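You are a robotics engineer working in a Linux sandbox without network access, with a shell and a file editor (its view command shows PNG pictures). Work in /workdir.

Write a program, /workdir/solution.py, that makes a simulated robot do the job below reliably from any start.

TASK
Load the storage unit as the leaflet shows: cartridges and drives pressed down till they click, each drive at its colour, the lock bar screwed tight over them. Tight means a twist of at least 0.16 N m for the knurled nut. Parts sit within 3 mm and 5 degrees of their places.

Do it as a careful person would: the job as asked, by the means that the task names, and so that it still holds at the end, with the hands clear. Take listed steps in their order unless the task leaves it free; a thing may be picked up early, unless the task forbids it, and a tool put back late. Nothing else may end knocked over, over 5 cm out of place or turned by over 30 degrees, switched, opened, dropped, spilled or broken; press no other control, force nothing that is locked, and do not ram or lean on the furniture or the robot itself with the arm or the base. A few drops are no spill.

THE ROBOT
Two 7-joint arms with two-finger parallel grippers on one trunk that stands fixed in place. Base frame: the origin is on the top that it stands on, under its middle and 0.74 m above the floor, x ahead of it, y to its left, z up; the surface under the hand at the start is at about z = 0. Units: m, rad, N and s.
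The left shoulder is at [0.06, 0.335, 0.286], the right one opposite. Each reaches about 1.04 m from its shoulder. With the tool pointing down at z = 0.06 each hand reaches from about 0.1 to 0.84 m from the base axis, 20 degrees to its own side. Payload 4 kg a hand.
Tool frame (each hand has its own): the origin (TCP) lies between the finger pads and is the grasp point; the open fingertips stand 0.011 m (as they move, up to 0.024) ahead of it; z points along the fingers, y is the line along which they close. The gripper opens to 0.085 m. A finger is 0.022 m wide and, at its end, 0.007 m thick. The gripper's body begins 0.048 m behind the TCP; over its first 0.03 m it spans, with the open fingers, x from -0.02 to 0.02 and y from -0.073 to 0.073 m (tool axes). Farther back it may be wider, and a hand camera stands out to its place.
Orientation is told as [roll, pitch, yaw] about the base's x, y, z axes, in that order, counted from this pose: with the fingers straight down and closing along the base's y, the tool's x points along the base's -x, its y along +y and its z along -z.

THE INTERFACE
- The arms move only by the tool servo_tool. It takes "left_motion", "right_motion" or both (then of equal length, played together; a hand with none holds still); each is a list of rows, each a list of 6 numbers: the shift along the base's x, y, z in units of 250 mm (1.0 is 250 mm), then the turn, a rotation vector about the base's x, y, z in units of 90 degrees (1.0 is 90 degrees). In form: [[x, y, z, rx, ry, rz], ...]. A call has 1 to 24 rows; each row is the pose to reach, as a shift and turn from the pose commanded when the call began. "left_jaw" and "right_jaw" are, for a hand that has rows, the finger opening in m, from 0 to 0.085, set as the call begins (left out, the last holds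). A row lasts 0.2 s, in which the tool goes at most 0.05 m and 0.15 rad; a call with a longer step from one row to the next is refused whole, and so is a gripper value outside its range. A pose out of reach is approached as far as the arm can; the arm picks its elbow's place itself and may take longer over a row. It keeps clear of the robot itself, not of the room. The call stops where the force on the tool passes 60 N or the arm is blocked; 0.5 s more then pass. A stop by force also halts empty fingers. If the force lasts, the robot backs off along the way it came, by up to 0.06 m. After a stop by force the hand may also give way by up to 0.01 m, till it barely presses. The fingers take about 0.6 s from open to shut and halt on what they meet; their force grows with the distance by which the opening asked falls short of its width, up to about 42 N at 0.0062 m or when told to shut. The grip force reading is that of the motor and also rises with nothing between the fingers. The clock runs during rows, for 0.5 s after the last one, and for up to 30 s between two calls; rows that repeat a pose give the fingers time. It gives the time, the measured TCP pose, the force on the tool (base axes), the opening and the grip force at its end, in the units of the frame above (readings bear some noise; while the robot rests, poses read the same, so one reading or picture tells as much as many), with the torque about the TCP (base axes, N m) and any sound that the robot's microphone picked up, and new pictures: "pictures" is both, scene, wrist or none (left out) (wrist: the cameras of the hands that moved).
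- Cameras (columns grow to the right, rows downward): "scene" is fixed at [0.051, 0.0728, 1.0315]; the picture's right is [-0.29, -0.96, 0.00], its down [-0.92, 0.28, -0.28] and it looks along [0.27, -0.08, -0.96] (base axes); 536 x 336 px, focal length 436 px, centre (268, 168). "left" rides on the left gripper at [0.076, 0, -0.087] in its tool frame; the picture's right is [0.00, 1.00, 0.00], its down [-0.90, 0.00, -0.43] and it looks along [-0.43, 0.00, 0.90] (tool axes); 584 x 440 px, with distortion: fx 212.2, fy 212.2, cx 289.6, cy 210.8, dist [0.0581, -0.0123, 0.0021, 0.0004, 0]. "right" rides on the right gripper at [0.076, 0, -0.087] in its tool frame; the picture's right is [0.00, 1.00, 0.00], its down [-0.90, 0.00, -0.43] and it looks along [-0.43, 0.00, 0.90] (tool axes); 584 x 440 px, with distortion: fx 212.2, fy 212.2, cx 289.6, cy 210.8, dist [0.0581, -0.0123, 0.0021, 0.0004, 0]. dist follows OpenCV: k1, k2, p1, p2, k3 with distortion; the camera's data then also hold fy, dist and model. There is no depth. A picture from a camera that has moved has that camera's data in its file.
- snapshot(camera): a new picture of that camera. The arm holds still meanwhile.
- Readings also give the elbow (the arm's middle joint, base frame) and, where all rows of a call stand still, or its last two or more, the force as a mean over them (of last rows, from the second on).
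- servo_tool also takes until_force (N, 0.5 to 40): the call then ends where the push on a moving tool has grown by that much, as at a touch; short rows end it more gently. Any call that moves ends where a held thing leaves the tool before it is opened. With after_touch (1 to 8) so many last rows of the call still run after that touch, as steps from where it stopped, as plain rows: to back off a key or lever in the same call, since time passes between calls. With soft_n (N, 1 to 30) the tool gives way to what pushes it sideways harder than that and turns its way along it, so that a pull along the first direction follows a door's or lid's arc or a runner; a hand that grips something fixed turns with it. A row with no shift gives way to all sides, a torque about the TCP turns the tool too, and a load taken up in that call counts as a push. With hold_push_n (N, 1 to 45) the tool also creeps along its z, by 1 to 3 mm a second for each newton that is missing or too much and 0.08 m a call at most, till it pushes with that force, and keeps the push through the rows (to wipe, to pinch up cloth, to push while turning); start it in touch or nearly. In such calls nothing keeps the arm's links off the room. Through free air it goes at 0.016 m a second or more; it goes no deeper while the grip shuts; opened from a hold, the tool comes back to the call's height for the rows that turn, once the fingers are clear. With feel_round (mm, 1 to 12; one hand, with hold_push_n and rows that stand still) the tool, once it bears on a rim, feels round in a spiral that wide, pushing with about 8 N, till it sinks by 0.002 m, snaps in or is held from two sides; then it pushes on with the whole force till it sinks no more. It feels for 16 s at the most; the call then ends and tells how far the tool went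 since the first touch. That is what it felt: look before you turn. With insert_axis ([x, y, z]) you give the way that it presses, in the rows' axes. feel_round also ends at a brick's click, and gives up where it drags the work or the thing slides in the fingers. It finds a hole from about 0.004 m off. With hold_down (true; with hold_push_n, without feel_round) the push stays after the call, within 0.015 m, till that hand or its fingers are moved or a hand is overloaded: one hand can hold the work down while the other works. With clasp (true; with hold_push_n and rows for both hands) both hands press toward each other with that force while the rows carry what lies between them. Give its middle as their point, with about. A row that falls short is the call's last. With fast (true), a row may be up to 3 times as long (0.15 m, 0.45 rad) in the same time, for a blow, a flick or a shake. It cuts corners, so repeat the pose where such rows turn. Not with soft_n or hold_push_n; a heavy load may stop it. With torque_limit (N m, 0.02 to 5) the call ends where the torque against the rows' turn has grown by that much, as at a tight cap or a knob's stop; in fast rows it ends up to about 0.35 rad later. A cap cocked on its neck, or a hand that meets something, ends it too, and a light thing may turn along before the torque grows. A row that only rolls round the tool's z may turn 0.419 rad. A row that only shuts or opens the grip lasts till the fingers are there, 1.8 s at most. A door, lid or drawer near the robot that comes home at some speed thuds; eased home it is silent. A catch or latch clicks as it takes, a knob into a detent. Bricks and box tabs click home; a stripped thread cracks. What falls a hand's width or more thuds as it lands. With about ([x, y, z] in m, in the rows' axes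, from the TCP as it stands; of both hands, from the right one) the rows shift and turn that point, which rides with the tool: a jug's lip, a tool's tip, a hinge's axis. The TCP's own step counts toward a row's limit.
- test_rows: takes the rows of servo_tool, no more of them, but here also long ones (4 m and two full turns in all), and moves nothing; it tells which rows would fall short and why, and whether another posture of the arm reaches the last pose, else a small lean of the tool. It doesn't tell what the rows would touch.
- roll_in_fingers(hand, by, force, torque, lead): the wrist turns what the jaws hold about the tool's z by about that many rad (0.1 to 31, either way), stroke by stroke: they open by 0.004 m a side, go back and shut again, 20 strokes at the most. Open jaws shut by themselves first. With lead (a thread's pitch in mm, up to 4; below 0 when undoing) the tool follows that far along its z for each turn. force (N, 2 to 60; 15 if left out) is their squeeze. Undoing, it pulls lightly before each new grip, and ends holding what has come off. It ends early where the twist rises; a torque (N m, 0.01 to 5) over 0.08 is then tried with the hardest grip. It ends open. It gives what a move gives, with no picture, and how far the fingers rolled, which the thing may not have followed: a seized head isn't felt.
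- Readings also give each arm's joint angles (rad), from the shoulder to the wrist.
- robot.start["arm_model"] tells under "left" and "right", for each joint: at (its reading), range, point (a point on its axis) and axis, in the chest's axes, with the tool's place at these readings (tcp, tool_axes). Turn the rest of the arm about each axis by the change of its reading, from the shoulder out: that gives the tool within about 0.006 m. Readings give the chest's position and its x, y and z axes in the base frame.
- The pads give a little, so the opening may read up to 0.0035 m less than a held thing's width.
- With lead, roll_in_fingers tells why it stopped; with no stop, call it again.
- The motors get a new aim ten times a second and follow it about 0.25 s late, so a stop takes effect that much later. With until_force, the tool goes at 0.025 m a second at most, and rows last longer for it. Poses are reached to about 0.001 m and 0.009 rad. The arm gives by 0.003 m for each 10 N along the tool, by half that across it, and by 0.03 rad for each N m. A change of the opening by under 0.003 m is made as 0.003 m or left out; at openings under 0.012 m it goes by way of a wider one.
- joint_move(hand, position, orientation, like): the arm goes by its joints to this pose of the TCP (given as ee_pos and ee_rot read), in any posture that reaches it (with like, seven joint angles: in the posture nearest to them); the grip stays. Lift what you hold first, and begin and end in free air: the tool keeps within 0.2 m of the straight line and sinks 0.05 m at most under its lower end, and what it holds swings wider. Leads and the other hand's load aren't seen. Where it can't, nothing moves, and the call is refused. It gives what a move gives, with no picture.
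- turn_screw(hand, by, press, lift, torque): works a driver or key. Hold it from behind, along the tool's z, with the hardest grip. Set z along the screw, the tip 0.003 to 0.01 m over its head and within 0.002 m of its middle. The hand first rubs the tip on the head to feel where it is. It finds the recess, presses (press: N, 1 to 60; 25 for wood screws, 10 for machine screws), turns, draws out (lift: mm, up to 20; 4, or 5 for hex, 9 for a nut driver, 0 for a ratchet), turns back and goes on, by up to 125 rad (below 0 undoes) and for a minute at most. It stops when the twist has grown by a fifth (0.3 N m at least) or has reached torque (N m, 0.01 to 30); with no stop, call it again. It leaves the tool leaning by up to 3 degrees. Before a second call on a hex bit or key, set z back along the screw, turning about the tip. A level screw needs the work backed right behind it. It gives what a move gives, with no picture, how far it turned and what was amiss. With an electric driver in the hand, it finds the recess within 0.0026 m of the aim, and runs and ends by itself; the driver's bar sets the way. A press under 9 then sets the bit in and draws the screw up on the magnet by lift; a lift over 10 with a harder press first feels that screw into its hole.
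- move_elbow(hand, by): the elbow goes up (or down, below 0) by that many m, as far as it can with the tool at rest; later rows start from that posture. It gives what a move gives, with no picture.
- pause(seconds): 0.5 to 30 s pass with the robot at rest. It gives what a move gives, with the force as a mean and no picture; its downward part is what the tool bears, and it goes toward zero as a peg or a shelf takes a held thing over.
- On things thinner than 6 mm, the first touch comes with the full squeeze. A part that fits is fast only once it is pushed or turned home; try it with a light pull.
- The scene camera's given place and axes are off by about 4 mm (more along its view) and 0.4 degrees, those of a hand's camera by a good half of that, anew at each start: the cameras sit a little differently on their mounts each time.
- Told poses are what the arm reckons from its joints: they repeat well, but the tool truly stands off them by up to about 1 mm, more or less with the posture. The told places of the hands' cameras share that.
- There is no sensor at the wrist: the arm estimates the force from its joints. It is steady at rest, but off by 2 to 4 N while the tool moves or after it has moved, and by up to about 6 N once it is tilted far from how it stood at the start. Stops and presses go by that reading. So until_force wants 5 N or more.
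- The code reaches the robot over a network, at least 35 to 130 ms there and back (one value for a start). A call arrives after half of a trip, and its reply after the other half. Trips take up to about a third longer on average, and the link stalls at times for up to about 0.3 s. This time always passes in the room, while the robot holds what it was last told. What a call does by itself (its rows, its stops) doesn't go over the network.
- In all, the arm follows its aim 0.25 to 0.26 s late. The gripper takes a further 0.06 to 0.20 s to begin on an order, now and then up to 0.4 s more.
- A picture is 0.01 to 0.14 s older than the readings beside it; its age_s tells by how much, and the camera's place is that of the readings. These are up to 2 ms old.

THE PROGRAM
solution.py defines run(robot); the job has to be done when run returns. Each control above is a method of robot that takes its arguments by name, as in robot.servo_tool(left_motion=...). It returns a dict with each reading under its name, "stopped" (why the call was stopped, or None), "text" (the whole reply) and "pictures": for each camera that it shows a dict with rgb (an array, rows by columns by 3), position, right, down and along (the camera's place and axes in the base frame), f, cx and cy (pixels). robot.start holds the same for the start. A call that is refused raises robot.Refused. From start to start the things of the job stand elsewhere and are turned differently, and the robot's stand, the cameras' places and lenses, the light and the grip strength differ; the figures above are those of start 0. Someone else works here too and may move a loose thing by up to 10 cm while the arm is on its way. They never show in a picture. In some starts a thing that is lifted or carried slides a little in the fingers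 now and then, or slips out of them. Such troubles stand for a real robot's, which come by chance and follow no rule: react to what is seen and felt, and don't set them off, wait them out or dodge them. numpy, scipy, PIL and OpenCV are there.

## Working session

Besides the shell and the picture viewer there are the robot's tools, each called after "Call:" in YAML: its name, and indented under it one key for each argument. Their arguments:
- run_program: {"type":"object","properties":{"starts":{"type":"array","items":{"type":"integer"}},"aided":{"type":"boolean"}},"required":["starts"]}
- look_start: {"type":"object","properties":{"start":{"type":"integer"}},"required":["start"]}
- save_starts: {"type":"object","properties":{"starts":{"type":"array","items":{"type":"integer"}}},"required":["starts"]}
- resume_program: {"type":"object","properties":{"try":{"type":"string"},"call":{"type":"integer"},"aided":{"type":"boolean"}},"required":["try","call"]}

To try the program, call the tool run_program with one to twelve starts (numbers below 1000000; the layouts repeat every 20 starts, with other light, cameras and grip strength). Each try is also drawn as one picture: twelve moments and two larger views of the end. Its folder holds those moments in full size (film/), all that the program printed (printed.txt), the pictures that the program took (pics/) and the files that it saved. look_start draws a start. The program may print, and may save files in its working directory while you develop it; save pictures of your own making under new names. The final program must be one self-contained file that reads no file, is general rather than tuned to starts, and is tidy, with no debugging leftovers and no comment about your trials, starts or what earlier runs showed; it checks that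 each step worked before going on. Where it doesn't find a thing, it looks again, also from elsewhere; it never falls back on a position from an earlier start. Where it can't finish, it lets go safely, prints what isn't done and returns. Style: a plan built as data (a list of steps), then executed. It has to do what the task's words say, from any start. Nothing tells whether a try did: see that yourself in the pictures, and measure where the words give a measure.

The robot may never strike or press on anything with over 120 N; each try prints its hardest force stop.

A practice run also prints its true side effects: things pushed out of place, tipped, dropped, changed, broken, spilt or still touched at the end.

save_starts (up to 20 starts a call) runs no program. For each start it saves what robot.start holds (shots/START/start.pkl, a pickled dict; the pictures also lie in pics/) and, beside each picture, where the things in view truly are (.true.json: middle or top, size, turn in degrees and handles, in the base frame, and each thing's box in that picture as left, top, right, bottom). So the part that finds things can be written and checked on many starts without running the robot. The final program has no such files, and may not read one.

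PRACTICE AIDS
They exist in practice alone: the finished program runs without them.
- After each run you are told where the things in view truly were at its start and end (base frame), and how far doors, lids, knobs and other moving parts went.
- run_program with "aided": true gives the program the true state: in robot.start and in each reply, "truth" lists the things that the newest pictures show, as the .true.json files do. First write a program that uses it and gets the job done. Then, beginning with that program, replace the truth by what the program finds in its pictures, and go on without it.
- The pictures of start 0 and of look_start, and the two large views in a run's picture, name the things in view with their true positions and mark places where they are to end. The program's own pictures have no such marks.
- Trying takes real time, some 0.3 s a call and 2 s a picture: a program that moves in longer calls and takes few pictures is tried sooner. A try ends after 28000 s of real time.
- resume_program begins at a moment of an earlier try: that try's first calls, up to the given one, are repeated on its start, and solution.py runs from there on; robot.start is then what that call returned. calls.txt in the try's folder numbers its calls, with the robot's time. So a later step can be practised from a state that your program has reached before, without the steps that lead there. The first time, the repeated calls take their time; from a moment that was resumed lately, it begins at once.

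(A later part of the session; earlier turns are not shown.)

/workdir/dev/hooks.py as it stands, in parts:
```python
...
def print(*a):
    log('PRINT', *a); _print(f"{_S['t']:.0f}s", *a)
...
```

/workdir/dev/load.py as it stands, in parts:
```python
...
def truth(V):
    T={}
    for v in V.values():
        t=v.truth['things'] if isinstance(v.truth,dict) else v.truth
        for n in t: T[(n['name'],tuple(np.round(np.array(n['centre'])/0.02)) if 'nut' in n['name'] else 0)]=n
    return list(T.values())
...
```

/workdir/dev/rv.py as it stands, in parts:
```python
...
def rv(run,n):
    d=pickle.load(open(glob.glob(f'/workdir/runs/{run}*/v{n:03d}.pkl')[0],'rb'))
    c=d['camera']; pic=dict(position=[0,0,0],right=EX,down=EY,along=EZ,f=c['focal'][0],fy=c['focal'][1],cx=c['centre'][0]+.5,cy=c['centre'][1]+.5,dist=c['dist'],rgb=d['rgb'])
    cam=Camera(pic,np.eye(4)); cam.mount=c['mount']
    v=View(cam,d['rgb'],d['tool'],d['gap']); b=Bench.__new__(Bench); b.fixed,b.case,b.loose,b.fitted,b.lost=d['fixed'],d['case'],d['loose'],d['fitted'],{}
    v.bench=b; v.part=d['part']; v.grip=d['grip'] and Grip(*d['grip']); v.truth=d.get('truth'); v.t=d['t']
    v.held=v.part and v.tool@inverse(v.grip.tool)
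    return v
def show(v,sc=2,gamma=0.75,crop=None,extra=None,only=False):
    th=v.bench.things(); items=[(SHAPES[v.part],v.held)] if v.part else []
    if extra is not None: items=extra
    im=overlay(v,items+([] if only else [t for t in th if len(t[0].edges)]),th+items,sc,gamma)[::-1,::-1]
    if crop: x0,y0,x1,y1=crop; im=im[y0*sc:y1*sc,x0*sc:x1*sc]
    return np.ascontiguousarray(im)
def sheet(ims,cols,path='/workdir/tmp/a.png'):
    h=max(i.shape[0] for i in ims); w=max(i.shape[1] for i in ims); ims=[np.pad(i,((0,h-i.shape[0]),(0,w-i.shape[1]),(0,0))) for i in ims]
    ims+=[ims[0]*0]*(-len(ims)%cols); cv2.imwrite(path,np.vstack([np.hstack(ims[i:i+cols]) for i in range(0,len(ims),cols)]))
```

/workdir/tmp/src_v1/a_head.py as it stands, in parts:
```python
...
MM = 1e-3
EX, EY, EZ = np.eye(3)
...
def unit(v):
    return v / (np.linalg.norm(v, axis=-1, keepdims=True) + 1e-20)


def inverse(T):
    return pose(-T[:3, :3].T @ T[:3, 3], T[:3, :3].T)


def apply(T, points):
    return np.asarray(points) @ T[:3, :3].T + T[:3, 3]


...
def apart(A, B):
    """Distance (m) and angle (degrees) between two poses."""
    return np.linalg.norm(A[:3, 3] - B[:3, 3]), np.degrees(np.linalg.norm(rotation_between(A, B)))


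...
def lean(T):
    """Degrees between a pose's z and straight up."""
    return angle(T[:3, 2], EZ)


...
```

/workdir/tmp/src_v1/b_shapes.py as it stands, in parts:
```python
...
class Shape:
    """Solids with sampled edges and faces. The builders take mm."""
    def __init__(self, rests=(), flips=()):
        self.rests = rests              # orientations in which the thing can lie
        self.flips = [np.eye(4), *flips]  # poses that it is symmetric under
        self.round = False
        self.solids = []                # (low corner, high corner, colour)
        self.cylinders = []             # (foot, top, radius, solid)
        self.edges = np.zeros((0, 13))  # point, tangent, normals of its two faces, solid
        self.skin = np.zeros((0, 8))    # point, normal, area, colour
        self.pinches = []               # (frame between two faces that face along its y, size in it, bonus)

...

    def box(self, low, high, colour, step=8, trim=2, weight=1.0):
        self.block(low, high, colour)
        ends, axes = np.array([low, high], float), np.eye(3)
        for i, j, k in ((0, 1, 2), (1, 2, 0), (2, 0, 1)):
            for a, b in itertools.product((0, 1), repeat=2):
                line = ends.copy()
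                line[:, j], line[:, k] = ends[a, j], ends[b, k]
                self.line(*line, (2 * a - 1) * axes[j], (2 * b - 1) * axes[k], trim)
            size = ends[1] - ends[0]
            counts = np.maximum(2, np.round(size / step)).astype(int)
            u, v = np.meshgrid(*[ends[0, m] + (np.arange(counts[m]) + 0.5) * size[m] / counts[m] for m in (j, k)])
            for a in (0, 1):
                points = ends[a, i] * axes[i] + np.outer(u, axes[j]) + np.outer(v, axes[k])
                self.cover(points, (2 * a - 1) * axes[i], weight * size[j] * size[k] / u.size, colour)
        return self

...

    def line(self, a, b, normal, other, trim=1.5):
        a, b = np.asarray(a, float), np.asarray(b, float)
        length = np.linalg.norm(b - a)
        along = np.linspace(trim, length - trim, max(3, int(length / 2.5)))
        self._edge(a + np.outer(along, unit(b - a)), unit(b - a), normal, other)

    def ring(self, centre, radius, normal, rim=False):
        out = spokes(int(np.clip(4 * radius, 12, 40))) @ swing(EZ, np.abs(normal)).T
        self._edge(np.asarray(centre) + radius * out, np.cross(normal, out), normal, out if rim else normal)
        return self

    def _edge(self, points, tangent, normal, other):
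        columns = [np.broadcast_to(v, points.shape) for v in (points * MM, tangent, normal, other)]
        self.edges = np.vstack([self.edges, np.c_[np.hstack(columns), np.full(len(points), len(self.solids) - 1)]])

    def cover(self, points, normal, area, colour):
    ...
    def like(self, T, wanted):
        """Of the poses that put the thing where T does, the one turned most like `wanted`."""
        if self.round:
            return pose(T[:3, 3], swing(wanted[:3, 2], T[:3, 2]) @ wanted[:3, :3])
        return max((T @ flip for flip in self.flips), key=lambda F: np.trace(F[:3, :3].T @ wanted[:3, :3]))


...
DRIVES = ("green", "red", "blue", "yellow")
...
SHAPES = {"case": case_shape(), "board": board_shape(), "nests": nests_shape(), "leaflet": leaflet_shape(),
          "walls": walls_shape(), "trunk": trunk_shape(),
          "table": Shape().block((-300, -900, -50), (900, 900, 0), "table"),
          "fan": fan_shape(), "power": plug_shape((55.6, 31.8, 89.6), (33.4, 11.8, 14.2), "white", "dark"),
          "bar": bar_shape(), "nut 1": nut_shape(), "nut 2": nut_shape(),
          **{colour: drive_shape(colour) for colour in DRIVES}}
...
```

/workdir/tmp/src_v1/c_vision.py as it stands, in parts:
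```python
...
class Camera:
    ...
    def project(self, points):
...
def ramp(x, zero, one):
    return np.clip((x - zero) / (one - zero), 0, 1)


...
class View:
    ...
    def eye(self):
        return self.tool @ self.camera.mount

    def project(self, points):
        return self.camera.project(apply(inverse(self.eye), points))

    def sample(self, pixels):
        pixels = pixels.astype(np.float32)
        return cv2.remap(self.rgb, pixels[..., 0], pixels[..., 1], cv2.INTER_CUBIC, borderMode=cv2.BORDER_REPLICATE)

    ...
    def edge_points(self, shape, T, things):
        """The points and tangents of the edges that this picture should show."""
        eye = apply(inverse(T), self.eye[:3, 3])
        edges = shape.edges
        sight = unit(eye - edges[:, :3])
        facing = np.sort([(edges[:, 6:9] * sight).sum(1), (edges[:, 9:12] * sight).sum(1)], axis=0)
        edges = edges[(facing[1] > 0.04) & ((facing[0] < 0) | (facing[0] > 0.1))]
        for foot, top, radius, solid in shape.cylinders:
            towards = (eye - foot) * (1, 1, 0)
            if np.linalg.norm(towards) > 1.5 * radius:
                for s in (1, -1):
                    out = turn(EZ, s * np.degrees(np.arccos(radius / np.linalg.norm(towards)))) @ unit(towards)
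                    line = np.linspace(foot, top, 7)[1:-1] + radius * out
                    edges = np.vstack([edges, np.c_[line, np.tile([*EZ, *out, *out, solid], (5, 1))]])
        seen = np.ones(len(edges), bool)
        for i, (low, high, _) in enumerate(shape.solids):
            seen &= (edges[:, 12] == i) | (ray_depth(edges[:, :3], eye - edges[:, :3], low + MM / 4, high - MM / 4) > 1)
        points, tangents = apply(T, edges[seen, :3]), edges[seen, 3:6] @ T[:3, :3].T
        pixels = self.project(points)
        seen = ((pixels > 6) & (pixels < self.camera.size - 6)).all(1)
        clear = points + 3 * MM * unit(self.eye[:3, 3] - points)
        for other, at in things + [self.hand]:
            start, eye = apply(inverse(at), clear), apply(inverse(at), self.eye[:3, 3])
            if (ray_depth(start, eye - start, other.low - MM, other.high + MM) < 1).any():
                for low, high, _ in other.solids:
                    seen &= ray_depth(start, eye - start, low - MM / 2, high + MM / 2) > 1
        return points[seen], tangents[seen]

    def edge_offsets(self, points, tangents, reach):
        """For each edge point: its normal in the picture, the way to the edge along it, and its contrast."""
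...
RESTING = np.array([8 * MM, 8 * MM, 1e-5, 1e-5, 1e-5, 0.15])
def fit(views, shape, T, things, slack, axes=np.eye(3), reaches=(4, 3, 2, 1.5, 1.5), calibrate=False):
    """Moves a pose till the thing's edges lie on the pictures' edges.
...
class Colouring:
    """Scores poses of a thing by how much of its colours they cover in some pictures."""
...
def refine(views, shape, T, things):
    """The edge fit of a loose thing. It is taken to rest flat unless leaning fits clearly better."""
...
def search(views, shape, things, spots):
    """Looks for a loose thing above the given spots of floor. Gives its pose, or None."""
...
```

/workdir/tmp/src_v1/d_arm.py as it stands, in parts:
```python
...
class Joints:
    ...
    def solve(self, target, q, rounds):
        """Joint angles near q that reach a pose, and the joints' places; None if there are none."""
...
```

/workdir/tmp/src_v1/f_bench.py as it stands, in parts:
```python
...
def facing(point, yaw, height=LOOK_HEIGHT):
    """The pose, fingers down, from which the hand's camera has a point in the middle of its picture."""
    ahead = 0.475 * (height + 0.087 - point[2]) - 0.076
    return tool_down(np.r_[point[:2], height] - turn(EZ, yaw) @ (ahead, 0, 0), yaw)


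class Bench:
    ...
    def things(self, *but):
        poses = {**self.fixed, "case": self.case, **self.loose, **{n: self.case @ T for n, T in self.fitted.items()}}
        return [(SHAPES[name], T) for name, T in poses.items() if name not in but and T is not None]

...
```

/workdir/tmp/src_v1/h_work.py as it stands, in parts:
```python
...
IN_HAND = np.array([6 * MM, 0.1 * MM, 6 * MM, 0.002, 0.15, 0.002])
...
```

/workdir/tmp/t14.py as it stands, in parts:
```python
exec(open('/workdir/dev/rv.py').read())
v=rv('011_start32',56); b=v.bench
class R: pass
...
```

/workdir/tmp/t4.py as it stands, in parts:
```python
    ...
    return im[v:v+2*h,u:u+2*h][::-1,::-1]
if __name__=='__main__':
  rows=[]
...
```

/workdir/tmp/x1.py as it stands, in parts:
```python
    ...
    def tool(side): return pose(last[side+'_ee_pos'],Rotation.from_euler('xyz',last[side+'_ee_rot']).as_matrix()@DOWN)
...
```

```bash
cd /workdir && cat > tmp/t15.py <<'E'
exec(open('/workdir/dev/rv.py').read())
T=rv('011_start25',84).bench.loose['blue']
sh=SHAPES['blue']
for ns in ([45,46,47],[48,49,50],[51,52,53],[77,78,79],[80,81,82]):
    V=[rv('011_start25',n) for n in ns]; b=V[-1].bench; th=b.things('blue')
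    c=Colouring(V,sh,th); r=refine(V,sh,T,th)
    print(ns,'colour',c(T[None]),'support',r.support,apart(r.pose,T),[len(v.edge_points(sh,T,th)[0]) for v in V])
    b.arms=[]; t0=time.time(); p=apply(T,sh.middle)*(1,1,0)
    ok=b.search('blue',V,p,0.3); print('   search',ok, ok and apart(sh.like(b.loose['blue'],T),T),time.time()-t0)
E
python3 tmp/t15.py
```

```text
[45, 46, 47] colour [0.771] support 0.8666666666666667 (np.float64(0.0007138340174483782), np.float64(0.35641504061937856)) [180, 220, 76]
   search False False 4.939375877380371
[48, 49, 50] colour [0.891] support 0.8124156545209177 (np.float64(0.0007535830566719012), np.float64(0.07891580495795529)) [283, 175, 282]
   search False False 5.3215415477752686
[51, 52, 53] colour [0.782] support 0.7753934191702432 (np.float64(0.00029359481208376823), np.float64(0.3112854741880961)) [242, 220, 236]
   search False False 5.243758201599121
[77, 78, 79] colour [0.932] support 0.812051649928264 (np.float64(0.0005540212758466108), np.float64(0.47157007511033494)) [283, 175, 282]
   search False False 5.806283473968506
[80, 81, 82] colour [0.784] support 0.7792022792022792 (np.float64(9.819462052653366e-06), np.float64(0.016201007603476425)) [245, 220, 237]
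   search True (np.float64(0.004057846922255036), np.float64(2.516179083891814)) 4.818448781967163
```

```bash
cd /workdir && cat > tmp/t16.py <<'E'
exec(open('/workdir/dev/rv.py').read())
ims=[]
for run,n in (('011_start25',96),('011_start25',97),('011_start20',40),('011_start20',30)):
    v=rv(run,n); print(v.part, v.truth and [ (t['name'],t['centre']) for t in (v.truth['things'] if isinstance(v.truth,dict) else v.truth)][:3])
    ims.append(show(v,3,crop=(170,110,420,330),only=True))
sheet(ims,2)
E
python3 tmp/t16.py
```

```text
yellow [('lock bar', [0.23, -0.3, 0.02]), ('green drive caddy', [0.305, -0.044, 0.074]), ('red drive caddy', [0.305, -0.068, 0.074])]
yellow [('lock bar', [0.23, -0.3, 0.02]), ('green drive caddy', [0.305, -0.044, 0.074]), ('red drive caddy', [0.305, -0.068, 0.074])]
red [('lock bar', [0.28, -0.25, 0.02]), ('green drive caddy', [0.355, 0.006, 0.074]), ('red drive caddy', [0.355, -0.018, 0.223])]
fan [('lock bar', [0.28, -0.25, 0.02]), ('green drive caddy', [0.355, 0.186, 0.064]), ('red drive caddy', [0.355, 0.29, 0.064])]
```

View /workdir/tmp/a.png

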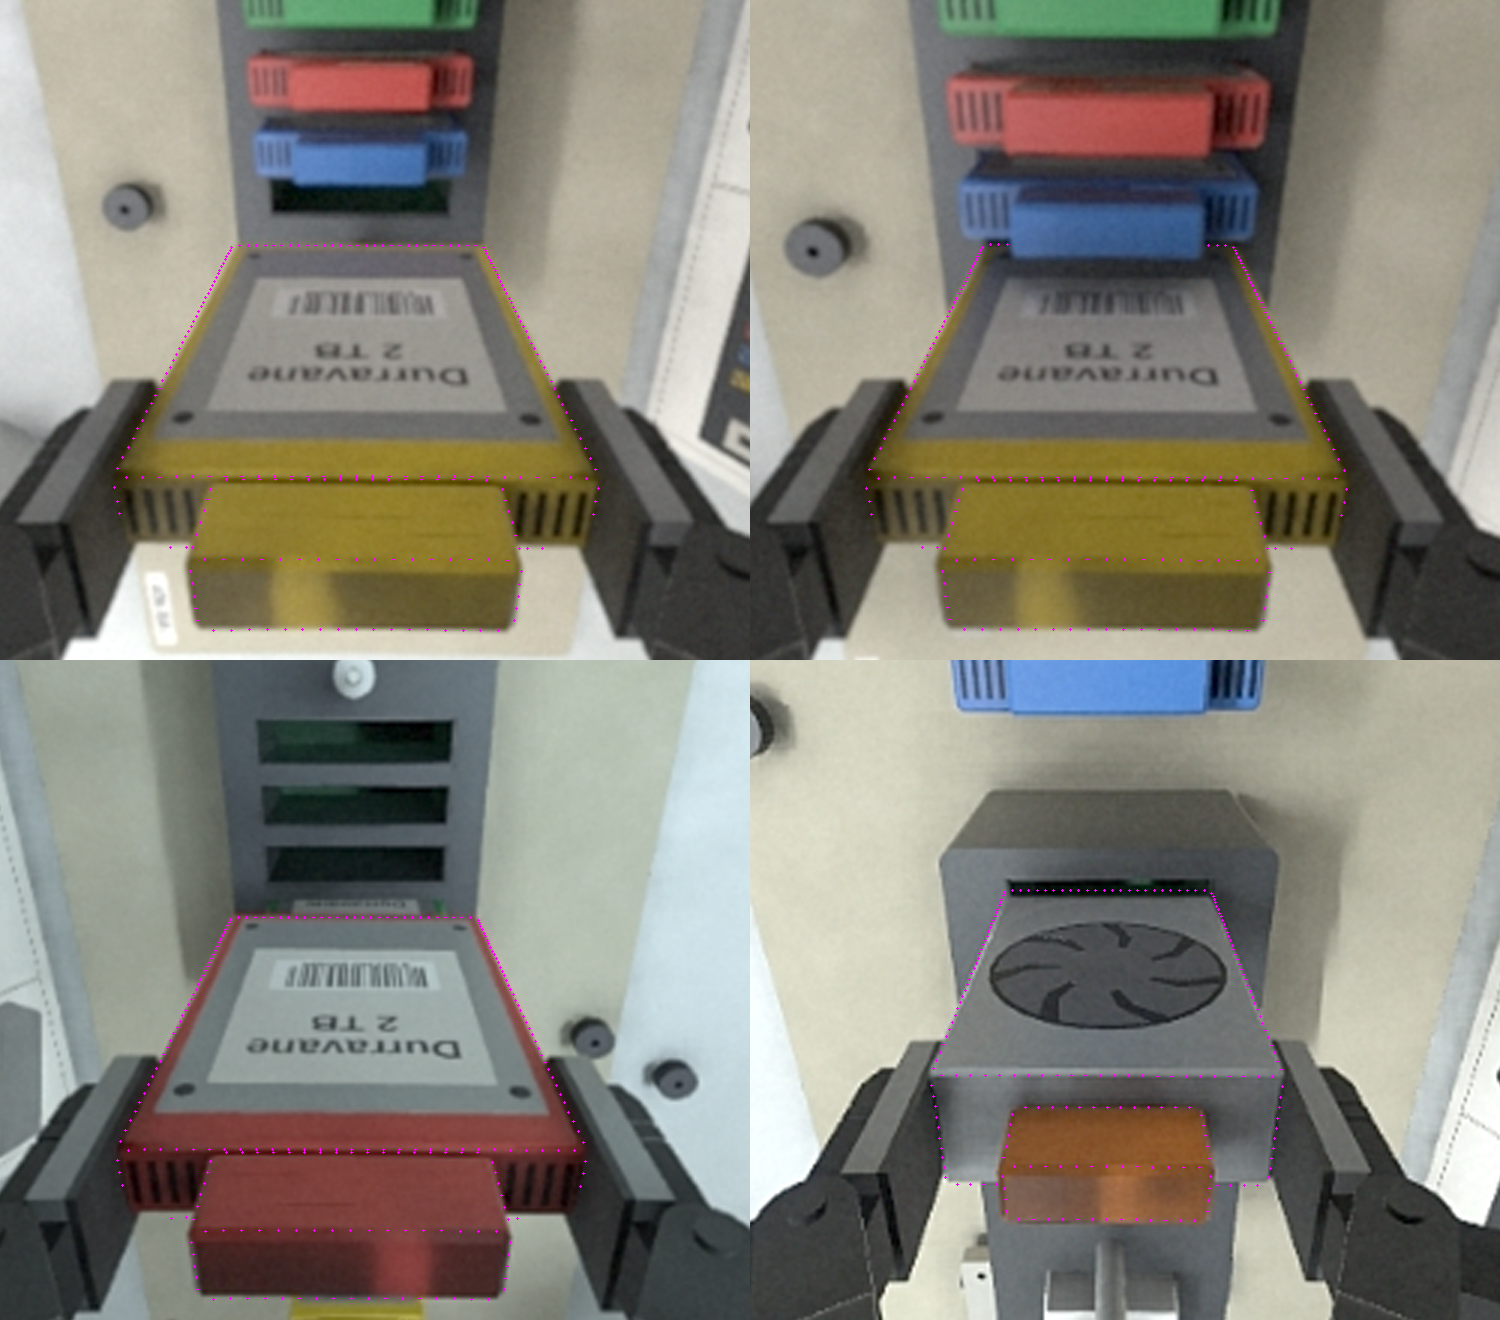

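```bash
cd /workdir && cat > tmp/t17.py <<'E'
exec(open('/workdir/dev/rv.py').read())
def rect(v,T,y,w=42,h=(-5,110),res=0.25):
    X,Z=np.meshgrid(np.arange(-w,w,res),np.arange(h[1],h[0],-res))
    P=apply(T,np.stack([X,X*0+y,Z],-1)*MM); im=np.clip(v.sample(v.project(P)),0,255)[...,::-1]
    im=(255*(im/255)**0.7).astype(np.uint8).copy()
    for z in range(0,110,10):
        r=int((h[1]-z)/res); cv2.line(im,(0,r),(12,r),(255,0,255),1); cv2.putText(im,str(z),(14,r+4),0,0.35,(255,0,255))
    for x in range(-40,41,10):
        c=int((x+w)/res); cv2.line(im,(c,0),(c,10),(255,0,255),1)
    return im
if __name__=='__main__':
  ims=[]
  for run,n in (('011_start25',96),('011_start20',40),('011_start20',35),('011_start28',37),('011_start20',29),('011_start28',32),('011_start20',21),('011_start28',21)):
    v=rv(run,n)
    if not v.part: print(run,n,'none'); continue
    sh=SHAPES[v.part]; s=np.sign(apply(inverse(v.held),v.eye[:3,3])[1])
    ims.append(rect(v,v.held,s*sh.high[1]/MM)); print(run,n,v.part)
  sheet(ims,4)
E
python3 tmp/t17.py
```

```text
011_start25 96 yellow
011_start20 40 red
011_start20 35 green
011_start28 37 green
011_start20 29 fan
011_start28 32 fan
011_start20 21 power
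011_start28 21 power
```

View /workdir/tmp/a.png

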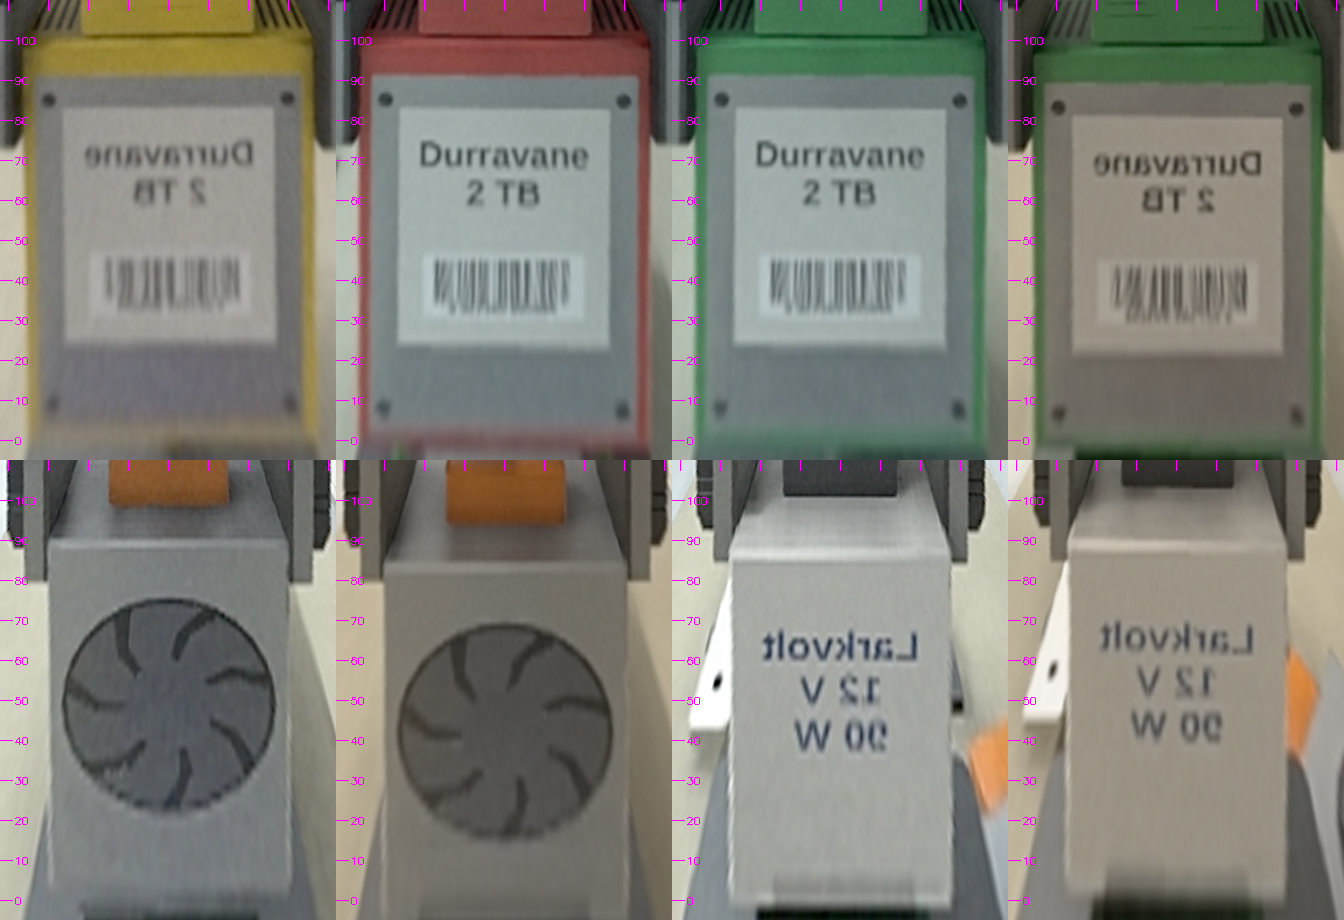

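```bash
cd /workdir && cat > tmp/t18.py <<'E'
exec(open('/workdir/dev/rv.py').read())
from scipy.spatial import cKDTree
import re
RUNS=['010_start23','011_start20','011_start25','011_start28','011_start32']
def frame(shape,t,x,z0,z1):
    for s in (1,-1):
        c=[(-x,s*t,z0),(x,s*t,z0),(x,s*t,z1),(-x,s*t,z1)]
        for a,b in zip(c,c[1:]+c[:1]): shape.line(a,b,s*EY,s*EY,3)
def mk(kind,p):
    sh=Shape(); w,t,h,hw,ht,hh=p[:6]
    sh.box((-w/2,-t/2,0),(w/2,t/2,h),'grey')
    if kind=='drive': frame(sh,p[12],*p[6:9]); frame(sh,p[12],*p[9:12])
    if kind=='fan':
        for s in (1,-1): sh.ring((0,s*p[8],p[7]),p[6],s*EY)
    sh.box((-hw/2,-ht/2,h),(hw/2,ht/2,h+hh),'grey'); return sh
P0={'drive':[73.2,14.2,100,43.2,13,15,33.3,3,91,26.5,24,83,7.4],'fan':[61.6,25.8,89.6,33.4,11.8,14.2,26.5,48,13],'power':[55.6,31.8,89.6,33.4,11.8,14.2]}
kind=sys.argv[1]; names=DRIVES if kind=='drive' else (kind,)
S=[]
for run in RUNS:
    N=len(glob.glob(f'runs/{run}/v*.pkl')); V=[rv(run,n) for n in range(1,N+1)]
    for name in names:
        held=[v for v in V if v.part==name]
        for v in held: S.append([[v],v.held,v.bench.things(),'held',run])
        if held:
            i=V.index(held[0]); T=V[i-1].bench.loose.get(name)
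            if T is not None:
                vs=[v for v in V[:i] if len(v.edge_points(SHAPES[name],T,V[i-1].bench.things(name))[0])>60 and (v is V[i-1] or v is V[i-2] or 9<=V.index(v)<15)]
                S.append([vs,T,V[i-1].bench.things(name),'loose',run])
print(len(S)); p=np.array(P0[kind],float); p0=p.copy()
IH=np.array([6*MM,0.5*MM,6*MM,0.004,0.15,0.004])
for it in range(6):
    sh=mk(kind,p); dP=[(mk(kind,p+1e-3*e).edges[:,:3]-sh.edges[:,:3])/1e-3 if len(mk(kind,p+1e-3*e).edges)==len(sh.edges) else (sh.edges[:,:3]-mk(kind,p-1e-3*e).edges[:,:3])/1e-3 for e in np.eye(len(p))]
    H=np.eye(len(p))*4.0; g=-4.0*(p-p0); sup={'held':[],'loose':[]}
    for s in S:
        views,T,th,what,run=s; axes=views[0].tool[:3,:3] if what=='held' else np.eye(3); slack=IH if what=='held' else RESTING
        T,support=fit(views,sh,T,th,slack,axes); s[1]=T; sup[what].append(support)
        if support<0.7: continue
        A=[];B=[];r=[];w=[]
        for v in views:
            pts,tan=v.edge_points(sh,T,th)
            if not len(pts): continue
            idx=cKDTree(sh.edges[:,:3]).query(apply(inverse(T),pts))[1]
            n,off,con=v.edge_offsets(pts,tan,1.5); px=v.project(pts)
            pull=np.stack([((v.project(pts+1e-5*e)-px)*n).sum(1)/1e-5 for e in np.eye(3)],1)
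            A.append(np.c_[pull,np.cross(pts-apply(T,sh.middle),pull)]@np.kron(np.eye(2),axes))
            B.append(np.stack([((d[idx]@T[:3,:3].T)*pull).sum(1) for d in dP],1)); r.append(off); w.append(ramp(con,5,25)/(1+(off/0.5)**2))
        A,B,r,w=np.vstack(A),np.vstack(B),np.concatenate(r),np.concatenate(w)
        K=np.linalg.inv(A.T*w@A+np.diag(1/slack**2)); C=B.T*w@A
        H+=B.T*w@B-C@K@C.T; g+=B.T*w@r-C@K@(A.T*w@r)
    p+=np.linalg.solve(H,g); print(it,p.round(2),{k:round(np.mean(v),3) for k,v in sup.items()},flush=True)
print('sd',np.sqrt(np.diag(np.linalg.inv(H))).round(2))
E
(python3 tmp/t18.py drive > tmp/o1 2>&1 &  python3 tmp/t18.py fan; python3 tmp/t18.py power; wait; cat tmp/o1)
```

```text
26
0 [61.32 25.38 89.19 33.47 11.78 14.26 26.65 47.89 12.96] {'held': np.float64(0.822), 'loose': np.float64(0.787)}
1 [61.22 25.13 88.81 33.5  11.65 14.42 26.74 47.77 12.94] {'held': np.float64(0.858), 'loose': np.float64(0.813)}
2 [61.19 24.98 88.53 33.54 11.51 14.58 26.77 47.7  12.94] {'held': np.float64(0.86), 'loose': np.float64(0.834)}
3 [61.2  24.87 88.3  33.58 11.37 14.72 26.79 47.67 12.98] {'held': np.float64(0.857), 'loose': np.float64(0.85)}
4 [61.22 24.78 88.13 33.62 11.26 14.85 26.8  47.66 13.  ] {'held': np.float64(0.864), 'loose': np.float64(0.854)}
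5 [61.25 24.7  88.   33.65 11.15 14.98 26.79 47.66 13.01] {'held': np.float64(0.867), 'loose': np.float64(0.855)}
sd [0.05 0.07 0.07 0.07 0.09 0.07 0.03 0.07 0.05]
19
0 [55.6  31.15 88.86 33.53 11.17 14.66] {'held': np.float64(0.839), 'loose': np.float64(0.861)}
1 [55.64 30.87 88.48 33.62 10.83 14.99] {'held': np.float64(0.85), 'loose': np.float64(0.901)}
2 [55.67 30.7  88.29 33.66 10.63 15.2 ] {'held': np.float64(0.865), 'loose': np.float64(0.911)}
3 [55.68 30.61 88.21 33.67 10.51 15.32] {'held': np.float64(0.879), 'loose': np.float64(0.919)}
4 [55.69 30.56 88.17 33.68 10.44 15.38] {'held': np.float64(0.88), 'loose': np.float64(0.921)}
5 [55.69 30.53 88.15 33.68 10.41 15.42] {'held': np.float64(0.885), 'loose': np.float64(0.921)}
sd [0.05 0.09 0.08 0.08 0.1  0.08]
63
0 [ 72.88  14.13 100.22  43.39  12.94  14.76  33.28   2.05  91.54  26.28  24.78  83.35   7.4 ] {'held': np.float64(0.862), 'loose': np.float64(0.854)}
1 [ 72.73  14.09 100.39  43.54  12.95  14.62  33.25   1.39  91.78  26.22  25.09  83.55   7.4 ] {'held': np.float64(0.914), 'loose': np.float64(0.861)}
2 [ 72.66  14.06 100.47  43.63  12.98  14.57  33.23   1.13  91.89  26.2   25.21  83.65   7.39] {'held': np.float64(0.93), 'loose': np.float64(0.864)}
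3 [ 72.63  14.03 100.51  43.67  13.01  14.56  33.22   1.08  91.96  26.2   25.28  83.71   7.39] {'held': np.float64(0.933), 'loose': np.float64(0.864)}
4 [ 72.64  13.96 100.5   43.68  13.06  14.59  33.22   1.14  92.02  26.19  25.34  83.77   7.4 ] {'held': np.float64(0.935), 'loose': np.float64(0.864)}
5 [ 72.69  13.85 100.46  43.69  13.12  14.67  33.22   1.25  92.07  26.19  25.42  83.83   7.4 ] {'held': np.float64(0.936), 'loose': np.float64(0.864)}
sd [0.04 0.04 0.04 0.04 0.03 0.03 0.02 0.14 0.06 0.02 0.11 0.06 0.03]
```

```bash
cd /workdir && cp -r src tmp/src_v1b && python3 - <<'E'
import re
p='src/b_shapes.py'; s=open(p).read()
s=s.replace("np.zeros((0, 13))  # point, tangent, normals of its two faces, solid","np.zeros((0, 14))  # point, tangent, normals of its two faces, solid, radius of its rounding")
s=s.replace("def box(self, low, high, colour, step=8, trim=2, weight=1.0):","def box(self, low, high, colour, step=8, trim=2, weight=1.0, rounding=0.0):")
s=s.replace("(2 * b - 1) * axes[k], trim)","(2 * b - 1) * axes[k], trim, rounding)")
s=s.replace("def line(self, a, b, normal, other, trim=1.5):","def line(self, a, b, normal, other, trim=1.5, rounding=0.0):")
s=s.replace("unit(b - a), normal, other)\n","unit(b - a), normal, other, rounding)\n")
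s=s.replace("""    def _edge(self, points, tangent, normal, other):
        columns = [np.broadcast_to(v, points.shape) for v in (points * MM, tangent, normal, other)]
        self.edges = np.vstack([self.edges, np.c_[np.hstack(columns), np.full(len(points), len(self.solids) - 1)]])
""","""    def _edge(self, points, tangent, normal, other, rounding=0.0):
        columns = [np.broadcast_to(v, points.shape) for v in (points * MM, tangent, normal, other)]
        rest = np.tile([len(self.solids) - 1, rounding * MM], (len(points), 1))
        self.edges = np.vstack([self.edges, np.hstack([*columns, rest])])
""")
open(p,'w').write(s)
p='src/c_vision.py'; s=open(p).read()
s=s.replace("""        edges = edges[(facing[1] > 0.04) & ((facing[0] < 0) | (facing[0] > 0.1))]
""","""        # A rounded edge shows a little inside the sharp corner, and more so between two faces in view.
        corner, outline = edges[:, 6:9] + edges[:, 9:12], unit(np.cross(edges[:, 3:6], sight))
        out = unit(np.where(facing[0, :, None] > 0, corner, outline * (outline * corner).sum(1, keepdims=True)))
        edges = np.c_[edges[:, :3] + edges[:, 13:] * (out - corner), edges[:, 3:13]]
        edges = edges[(facing[1] > 0.04) & ((facing[0] < 0) | (facing[0] > 0.1))]
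""")
open(p,'w').write(s)
E
python3 - <<'E'
s=open('/workdir/tmp/t18.py').read()
s=s.replace("sh.box((-w/2,-t/2,0),(w/2,t/2,h),'grey')","sh.box((-w/2,-t/2,0),(w/2,t/2,h),'grey',rounding=p[-2])").replace("(hw/2,ht/2,h+hh),'grey')","(hw/2,ht/2,h+hh),'grey',rounding=p[-1])")
s=s.replace("""P0={'drive':[73.2,14.2,100,43.2,13,15,33.3,3,91,26.5,24,83,7.4],'fan':[61.6,25.8,89.6,33.4,11.8,14.2,26.5,48,13],'power':[55.6,31.8,89.6,33.4,11.8,14.2]}""",
"""P0={'drive':[74,15,100,44,13.5,15,33.2,2,92,26.2,25,83.7,7.5,1.5,1],'fan':[62,26,90,34,12,14,26.7,48,13,2,1],'power':[56,32,90,34,12,14,2,1]}""")
# exact derivative through edge_points
s=s.replace("""    sh=mk(kind,p); dP=[(mk(kind,p+1e-3*e).edges[:,:3]-sh.edges[:,:3])/1e-3 if len(mk(kind,p+1e-3*e).edges)==len(sh.edges) else (sh.edges[:,:3]-mk(kind,p-1e-3*e).edges[:,:3])/1e-3 for e in np.eye(len(p))]""",
"""    p=p+1e-4; sh=mk(kind,p); SH=[mk(kind,p+1e-5*e) for e in np.eye(len(p))]""")
s=s.replace("idx=cKDTree(sh.edges[:,:3]).query(apply(inverse(T),pts))[1]","dP=[]\n            for s2 in SH:\n                q=v.edge_points(s2,T,[])[0]; d=(q[cKDTree(q).query(pts)[1]]-pts)/1e-5; dP.append(d*(np.linalg.norm(d,axis=1,keepdims=True)<0.01))")
s=s.replace("((d[idx]@T[:3,:3].T)*pull)","(d*pull)")
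open('/workdir/tmp/t18.py','w').write(s)
E
(python3 tmp/t18.py drive > tmp/o1 2>&1 &  python3 tmp/t18.py fan; python3 tmp/t18.py power; wait; cat tmp/o1)
```

```text
26
0 [61.77 25.7  89.46 33.78 12.13 14.22 26.74 47.93 12.92  1.6   0.81] {'held': np.float64(0.834), 'loose': np.float64(0.82)}
1 [61.71 25.5  89.12 33.76 12.31 14.45 26.77 47.92 12.87  1.47  0.92] {'held': np.float64(0.866), 'loose': np.float64(0.835)}
2 [61.8  25.38 88.82 33.84 12.44 14.69 26.78 47.98 12.91  1.53  1.12] {'held': np.float64(0.873), 'loose': np.float64(0.847)}
3 [61.88 25.33 88.66 33.89 12.45 14.81 26.78 48.01 12.94  1.62  1.19] {'held': np.float64(0.892), 'loose': np.float64(0.858)}
4 [61.91 25.3  88.57 33.92 12.43 14.88 26.78 48.01 12.96  1.66  1.2 ] {'held': np.float64(0.893), 'loose': np.float64(0.859)}
5 [61.92 25.29 88.5  33.92 12.38 14.92 26.77 48.01 12.98  1.67  1.18] {'held': np.float64(0.892), 'loose': np.float64(0.861)}
sd [0.09 0.11 0.09 0.09 0.2  0.08 0.03 0.08 0.05 0.18 0.23]
19
0 [55.9  31.29 89.08 33.84 11.69 14.71  1.06  0.87] {'held': np.float64(0.839), 'loose': np.float64(0.898)}
1 [55.95 31.01 88.69 33.82 11.54 15.04  0.88  0.87] {'held': np.float64(0.877), 'loose': np.float64(0.907)}
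2 [55.97 30.9  88.54 33.82 11.47 15.19  0.82  0.89] {'held': np.float64(0.885), 'loose': np.float64(0.916)}
3 [55.97 30.86 88.47 33.82 11.42 15.25  0.81  0.89] {'held': np.float64(0.887), 'loose': np.float64(0.92)}
4 [55.98 30.83 88.44 33.82 11.39 15.28  0.81  0.89] {'held': np.float64(0.886), 'loose': np.float64(0.919)}
5 [55.98 30.82 88.43 33.82 11.37 15.29  0.8   0.88] {'held': np.float64(0.886), 'loose': np.float64(0.921)}
sd [0.09 0.13 0.11 0.11 0.25 0.12 0.22 0.28]
63
0 [ 73.87  14.99 100.37  43.99  13.38  14.69  33.21   1.51  91.86  26.19  25.27  83.57   7.42   1.77   0.78] {'held': np.float64(0.879), 'loose': np.float64(0.863)}
1 [ 73.77  14.98 100.64  43.98  13.3   14.46  33.22   1.36  91.82  26.19  25.36  83.54   7.39   1.89   0.65] {'held': np.float64(0.926), 'loose': np.float64(0.863)}
2 [ 73.71  14.96 100.8   43.93  13.23  14.32  33.21   1.32  91.87  26.19  25.41  83.61   7.39   1.94   0.52] {'held': np.float64(0.933), 'loose': np.float64(0.864)}
3 [ 73.67  14.96 100.9   43.9   13.19  14.25  33.21   1.31  91.92  26.18  25.44  83.67   7.39   1.98   0.44] {'held': np.float64(0.936), 'loose': np.float64(0.865)}
4 [ 73.65  14.97 100.96  43.87  13.17  14.2   33.2    1.32  91.95  26.18  25.46  83.71   7.39   2.01   0.39] {'held': np.float64(0.937), 'loose': np.float64(0.864)}
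5 [ 73.64  14.98 100.99  43.86  13.16  14.18  33.2    1.32  91.97  26.18  25.48  83.73   7.39   2.02   0.37] {'held': np.float64(0.937), 'loose': np.float64(0.864)}
sd [0.09 0.08 0.05 0.06 0.08 0.08 0.02 0.14 0.06 0.02 0.11 0.06 0.03 0.16 0.13]
```

```bash
cd /workdir && cat > tmp/t19.py <<'E'
exec(open('/workdir/dev/rv.py').read())
v=rv('011_start25',96)
for t in (v.truth['things'] if isinstance(v.truth,dict) else v.truth): print(t)
v=rv('011_start25',84)
for t in (v.truth['things'] if isinstance(v.truth,dict) else v.truth):
    if 'blue' in t['name']: print(t)
E
python3 tmp/t19.py | cut -c1-330
```

```text
{'name': 'lock bar', 'centre': [0.23, -0.3, 0.02], 'size': [0.144, 0.022, 0.01], 'yaw': -90.0, 'tilt': 0, 'foot_top_z': [0.015, 0.025]}
{'name': 'green drive caddy', 'centre': [0.305, -0.044, 0.074], 'size': [0.015, 0.074, 0.116], 'yaw': -90.0, 'tilt': 0, 'foot_top_z': [0.016, 0.132]}
{'name': 'red drive caddy', 'centre': [0.305, -0.068, 0.074], 'size': [0.015, 0.074, 0.116], 'yaw': -90.0, 'tilt': 0, 'foot_top_z': [0.016, 0.132]}
{'name': 'blue drive caddy', 'centre': [0.305, -0.092, 0.074], 'size': [0.015, 0.074, 0.116], 'yaw': -90.0, 'tilt': 0, 'foot_top_z': [0.016, 0.132]}
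{'name': 'yellow drive caddy', 'centre': [0.305, -0.115, 0.223], 'size': [0.015, 0.074, 0.116], 'yaw': -90.0, 'tilt': 0, 'foot_top_z': [0.165, 0.282]}
{'name': 'fan cartridge', 'centre': [0.305, 0.012, 0.069], 'size': [0.026, 0.062, 0.104], 'yaw': 90.0, 'tilt': 1, 'foot_top_z': [0.016, 0.121]}
{'name': 'power cartridge', 'centre': [0.305, -0.172, 0.068], 'size': [0.032, 0.056, 0.104], 'yaw': 90.0, 'tilt': 0, 'foot_top_z': [0.016, 0.12]}
{'name': 'knurled nut', 'centre': [0.135, 0.093, 0.009], 'size': [0.024, 0.024, 0.014], 'yaw': 116.0, 'tilt': 12, 'foot_top_z': [-0.002, 0.019]}
{'name': 'knurled nut', 'centre': [0.182, -0.142, 0.013], 'size': [0.024, 0.024, 0.014], 'yaw': 178.0, 'tilt': 0, 'foot_top_z': [0.006, 0.02]}
{'name': 'storage case', 'centre': [0.305, -0.08, 0.078], 'size': [0.232, 0.104, 0.144], 'yaw': -90.0, 'tilt': 0, 'foot_top_z': [0.006, 0.15]}
{'name': 'beige job board', 'centre': [0.305, -0.08, 0.008], 'size': [0.84, 0.32, 0.015], 'yaw': -90.0, 'tilt': 0, 'foot_top_z': [0.0, 0.015]}
{'name': 'storage unit leaflet', 'centre': [0.58, -0.08, 0.133], 'size': [0.42, 0.193, 0.265], 'yaw': -90.0, 'tilt': 0, 'foot_top_z': [0.0, 0.265]}
{'name': 'blue drive caddy', 'centre': [0.301, 0.057, 0.065], 'size': [0.015, 0.074, 0.116], 'yaw': -90.0, 'tilt': 31, 'foot_top_z': [0.009, 0.122]}
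```

```bash
cd /workdir && cat > tmp/t20.py <<'E'
exec(open('/workdir/dev/rv.py').read())
RUNS=['010_start23','011_start20','011_start25','011_start28','011_start32']
def frame(shape,t,x,z0,z1):
    for s in (1,-1):
        c=[(-x,s*t,z0),(x,s*t,z0),(x,s*t,z1),(-x,s*t,z1)]
        for a,b in zip(c,c[1:]+c[:1]): shape.line(a,b,s*EY,s*EY,3)
def mk(kind,p):
    sh=Shape(); w,t,h,hw,ht,hh=p[:6]
    sh.box((-w/2,-t/2,0),(w/2,t/2,h),'grey',rounding=p[-2])
    if kind=='drive' and len(p)>8: frame(sh,p[12],*p[6:9]); frame(sh,p[12],*p[9:12])
    if kind=='fan' and len(p)>8:
        for s in (1,-1): sh.ring((0,s*p[8],p[7]),p[6],s*EY)
    sh.box((-hw/2,-ht/2,h),(hw/2,ht/2,h+hh),'grey',rounding=p[-1]); return sh
VAR={'drive':{'old':[73.2,14.2,100,43.2,13,15,0,0],'sharp':[72.7,13.9,101.2,43.7,13.1,14.6,33.2,2,92.8,26.2,26.2,84.6,7.4,0,0],'round':[73.7,15,101.8,43.9,13.2,14.2,33.2,2.1,92.8,26.2,26.3,84.5,7.4,2,0.4],
  'sharp2':[73.2,14.4,101.3,43.7,13.1,14.6,33.2,2,92.8,26.2,26.2,84.6,7.2,0,0]},
 'fan':{'old':[61.6,25.8,89.6,33.4,11.8,14.2,0,0],'sharp':[61.2,24.7,88.2,33.6,11.2,15.2,26.8,48,13,0,0],'round':[61.9,25.3,88.5,33.9,12.4,14.9,26.8,48,13,1.7,1.2],'sharp2':[61.4,25.2,88.6,33.6,11.4,15,26.8,48,12.9,0,0]},
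 'power':{'old':[55.6,31.8,89.6,33.4,11.8,14.2,0,0],'sharp':[55.7,30.5,88.2,33.7,10.4,15.4,0,0],'round':[56,30.8,88.4,33.8,11.4,15.3,.8,.9],'sharp2':[55.6,31.2,88.6,33.6,11.4,15,0,0]}}
def tr(v,key):
    t=[t for t in (v.truth['things'] if isinstance(v.truth,dict) else v.truth) if key in t['name']]
    return t[0] if t else None
ALL={run:[rv(run,n) for n in range(1,len(glob.glob(f'runs/{run}/v*.pkl'))+1)] for run in RUNS}
for kind in VAR:
  for var,p in [('nominal',None)]+list(VAR[kind].items()):
    sh=mk(kind,p or VAR[kind]['old']); E=[]
    for run,V in ALL.items():
      for name in (DRIVES if kind=='drive' else (kind,)):
        nominal=None
        for i,v in enumerate(V):
            if v.part!=name: nominal=None; continue
            if nominal is None: nominal=v.grip.tool
            T=v.tool@inverse(nominal); t=tr(v,name); c=tr(v,'case')
            if lean(T)>5 or not t or not c or abs(T[1,3]-c['centre'][1])>0.11: continue
            sup=0
            if p: T,sup=fit([v],sh,T,v.bench.things(),IN_HAND,v.tool[:3,:3])
            H=116 if kind=='drive' else 104; mid=apply(T,(0,0,H/2*MM)); side=np.sign(v.eye[1,3]-v.tool[1,3])
            case=fit([v],SHAPES['case'],v.bench.case,v.bench.things('case')+[(sh,T)],np.array([MM,MM,.3*MM,1e-5,1e-5,.01]))[0]
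            E.append([side*(mid[1]-t['centre'][1])*1e3,side*(case[1,3]-c['centre'][1])*1e3,(mid[2]-t['centre'][2])*1e3,side*np.degrees(T[1,2]),side*((T[1,3]-case[1,3])-(t['centre'][1]-c['centre'][1]))*1e3,t['tilt'],sup])
    E=np.array(E); print(kind,var,len(E),'mid y, case y, z, pitch, rel foot y, true tilt, sup:',E.mean(0).round(2),E.std(0).round(2),'max',np.abs(E[:,4]).max().round(1))
E
python3 tmp/t20.py
```

```text
drive nominal 42 mid y, case y, z, pitch, rel foot y, true tilt, sup: [ 0.51  0.46  1.15 -0.07  0.11  0.38  0.  ] [0.64 0.41 2.72 0.42 0.66 0.49 0.  ] max 1.7
drive old 42 mid y, case y, z, pitch, rel foot y, true tilt, sup: [-0.18  0.46  0.35 -0.15 -0.5   0.38  0.81] [0.46 0.41 2.44 0.6  0.87 0.49 0.12] max 2.5
drive sharp 42 mid y, case y, z, pitch, rel foot y, true tilt, sup: [ 0.37  0.46  0.06 -0.09  0.    0.38  0.92] [0.38 0.41 2.97 0.46 0.63 0.49 0.12] max 1.5
drive round 42 mid y, case y, z, pitch, rel foot y, true tilt, sup: [ 0.35  0.46  0.02 -0.18  0.07  0.38  0.92] [0.38 0.41 3.05 0.49 0.7  0.49 0.13] max 2.7
drive sharp2 42 mid y, case y, z, pitch, rel foot y, true tilt, sup: [ 0.45  0.46 -0.01 -0.24  0.23  0.38  0.86] [0.38 0.41 2.98 0.61 0.76 0.49 0.12] max 3.3
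fan nominal 15 mid y, case y, z, pitch, rel foot y, true tilt, sup: [ 0.44  0.43  0.44  0.17 -0.15  0.33  0.  ] [0.71 0.31 1.68 0.64 0.81 0.6  0.  ] max 1.8
fan old 15 mid y, case y, z, pitch, rel foot y, true tilt, sup: [-0.23  0.4  -0.85 -0.37 -0.29  0.33  0.75] [0.41 0.3  1.63 1.06 0.9  0.6  0.1 ] max 1.9
fan sharp 15 mid y, case y, z, pitch, rel foot y, true tilt, sup: [ 0.5   0.41 -0.08 -0.34  0.4   0.33  0.86] [0.43 0.31 0.44 0.64 0.55 0.6  0.02] max 1.3
fan round 15 mid y, case y, z, pitch, rel foot y, true tilt, sup: [ 0.69  0.43  0.09 -0.32  0.55  0.33  0.87] [0.43 0.27 0.47 0.64 0.53 0.6  0.03] max 1.5
fan sharp2 15 mid y, case y, z, pitch, rel foot y, true tilt, sup: [ 0.21  0.42 -0.65 -0.31  0.07  0.33  0.84] [0.41 0.28 0.41 0.65 0.54 0.6  0.03] max 1.2
power nominal 10 mid y, case y, z, pitch, rel foot y, true tilt, sup: [ 0.15  0.3   0.17  0.09 -0.23  0.3   0.  ] [0.48 0.2  0.49 0.35 0.73 0.46 0.  ] max 1.8
power old 10 mid y, case y, z, pitch, rel foot y, true tilt, sup: [-0.45  0.3  -1.71 -0.21 -0.55  0.3   0.82] [0.44 0.2  0.25 0.27 0.5  0.46 0.03] max 1.3
power sharp 10 mid y, case y, z, pitch, rel foot y, true tilt, sup: [ 0.22  0.3  -0.58 -0.55  0.42  0.3   0.86] [0.42 0.2  0.27 0.29 0.52 0.46 0.02] max 1.1
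power round 10 mid y, case y, z, pitch, rel foot y, true tilt, sup: [ 0.39  0.3  -0.43 -0.5   0.54  0.3   0.86] [0.43 0.2  0.26 0.29 0.52 0.46 0.02] max 1.3
power sharp2 10 mid y, case y, z, pitch, rel foot y, true tilt, sup: [-0.31  0.3  -1.34 -0.56 -0.09  0.3   0.85] [0.45 0.2  0.33 0.29 0.48 0.46 0.02] max 0.8
```

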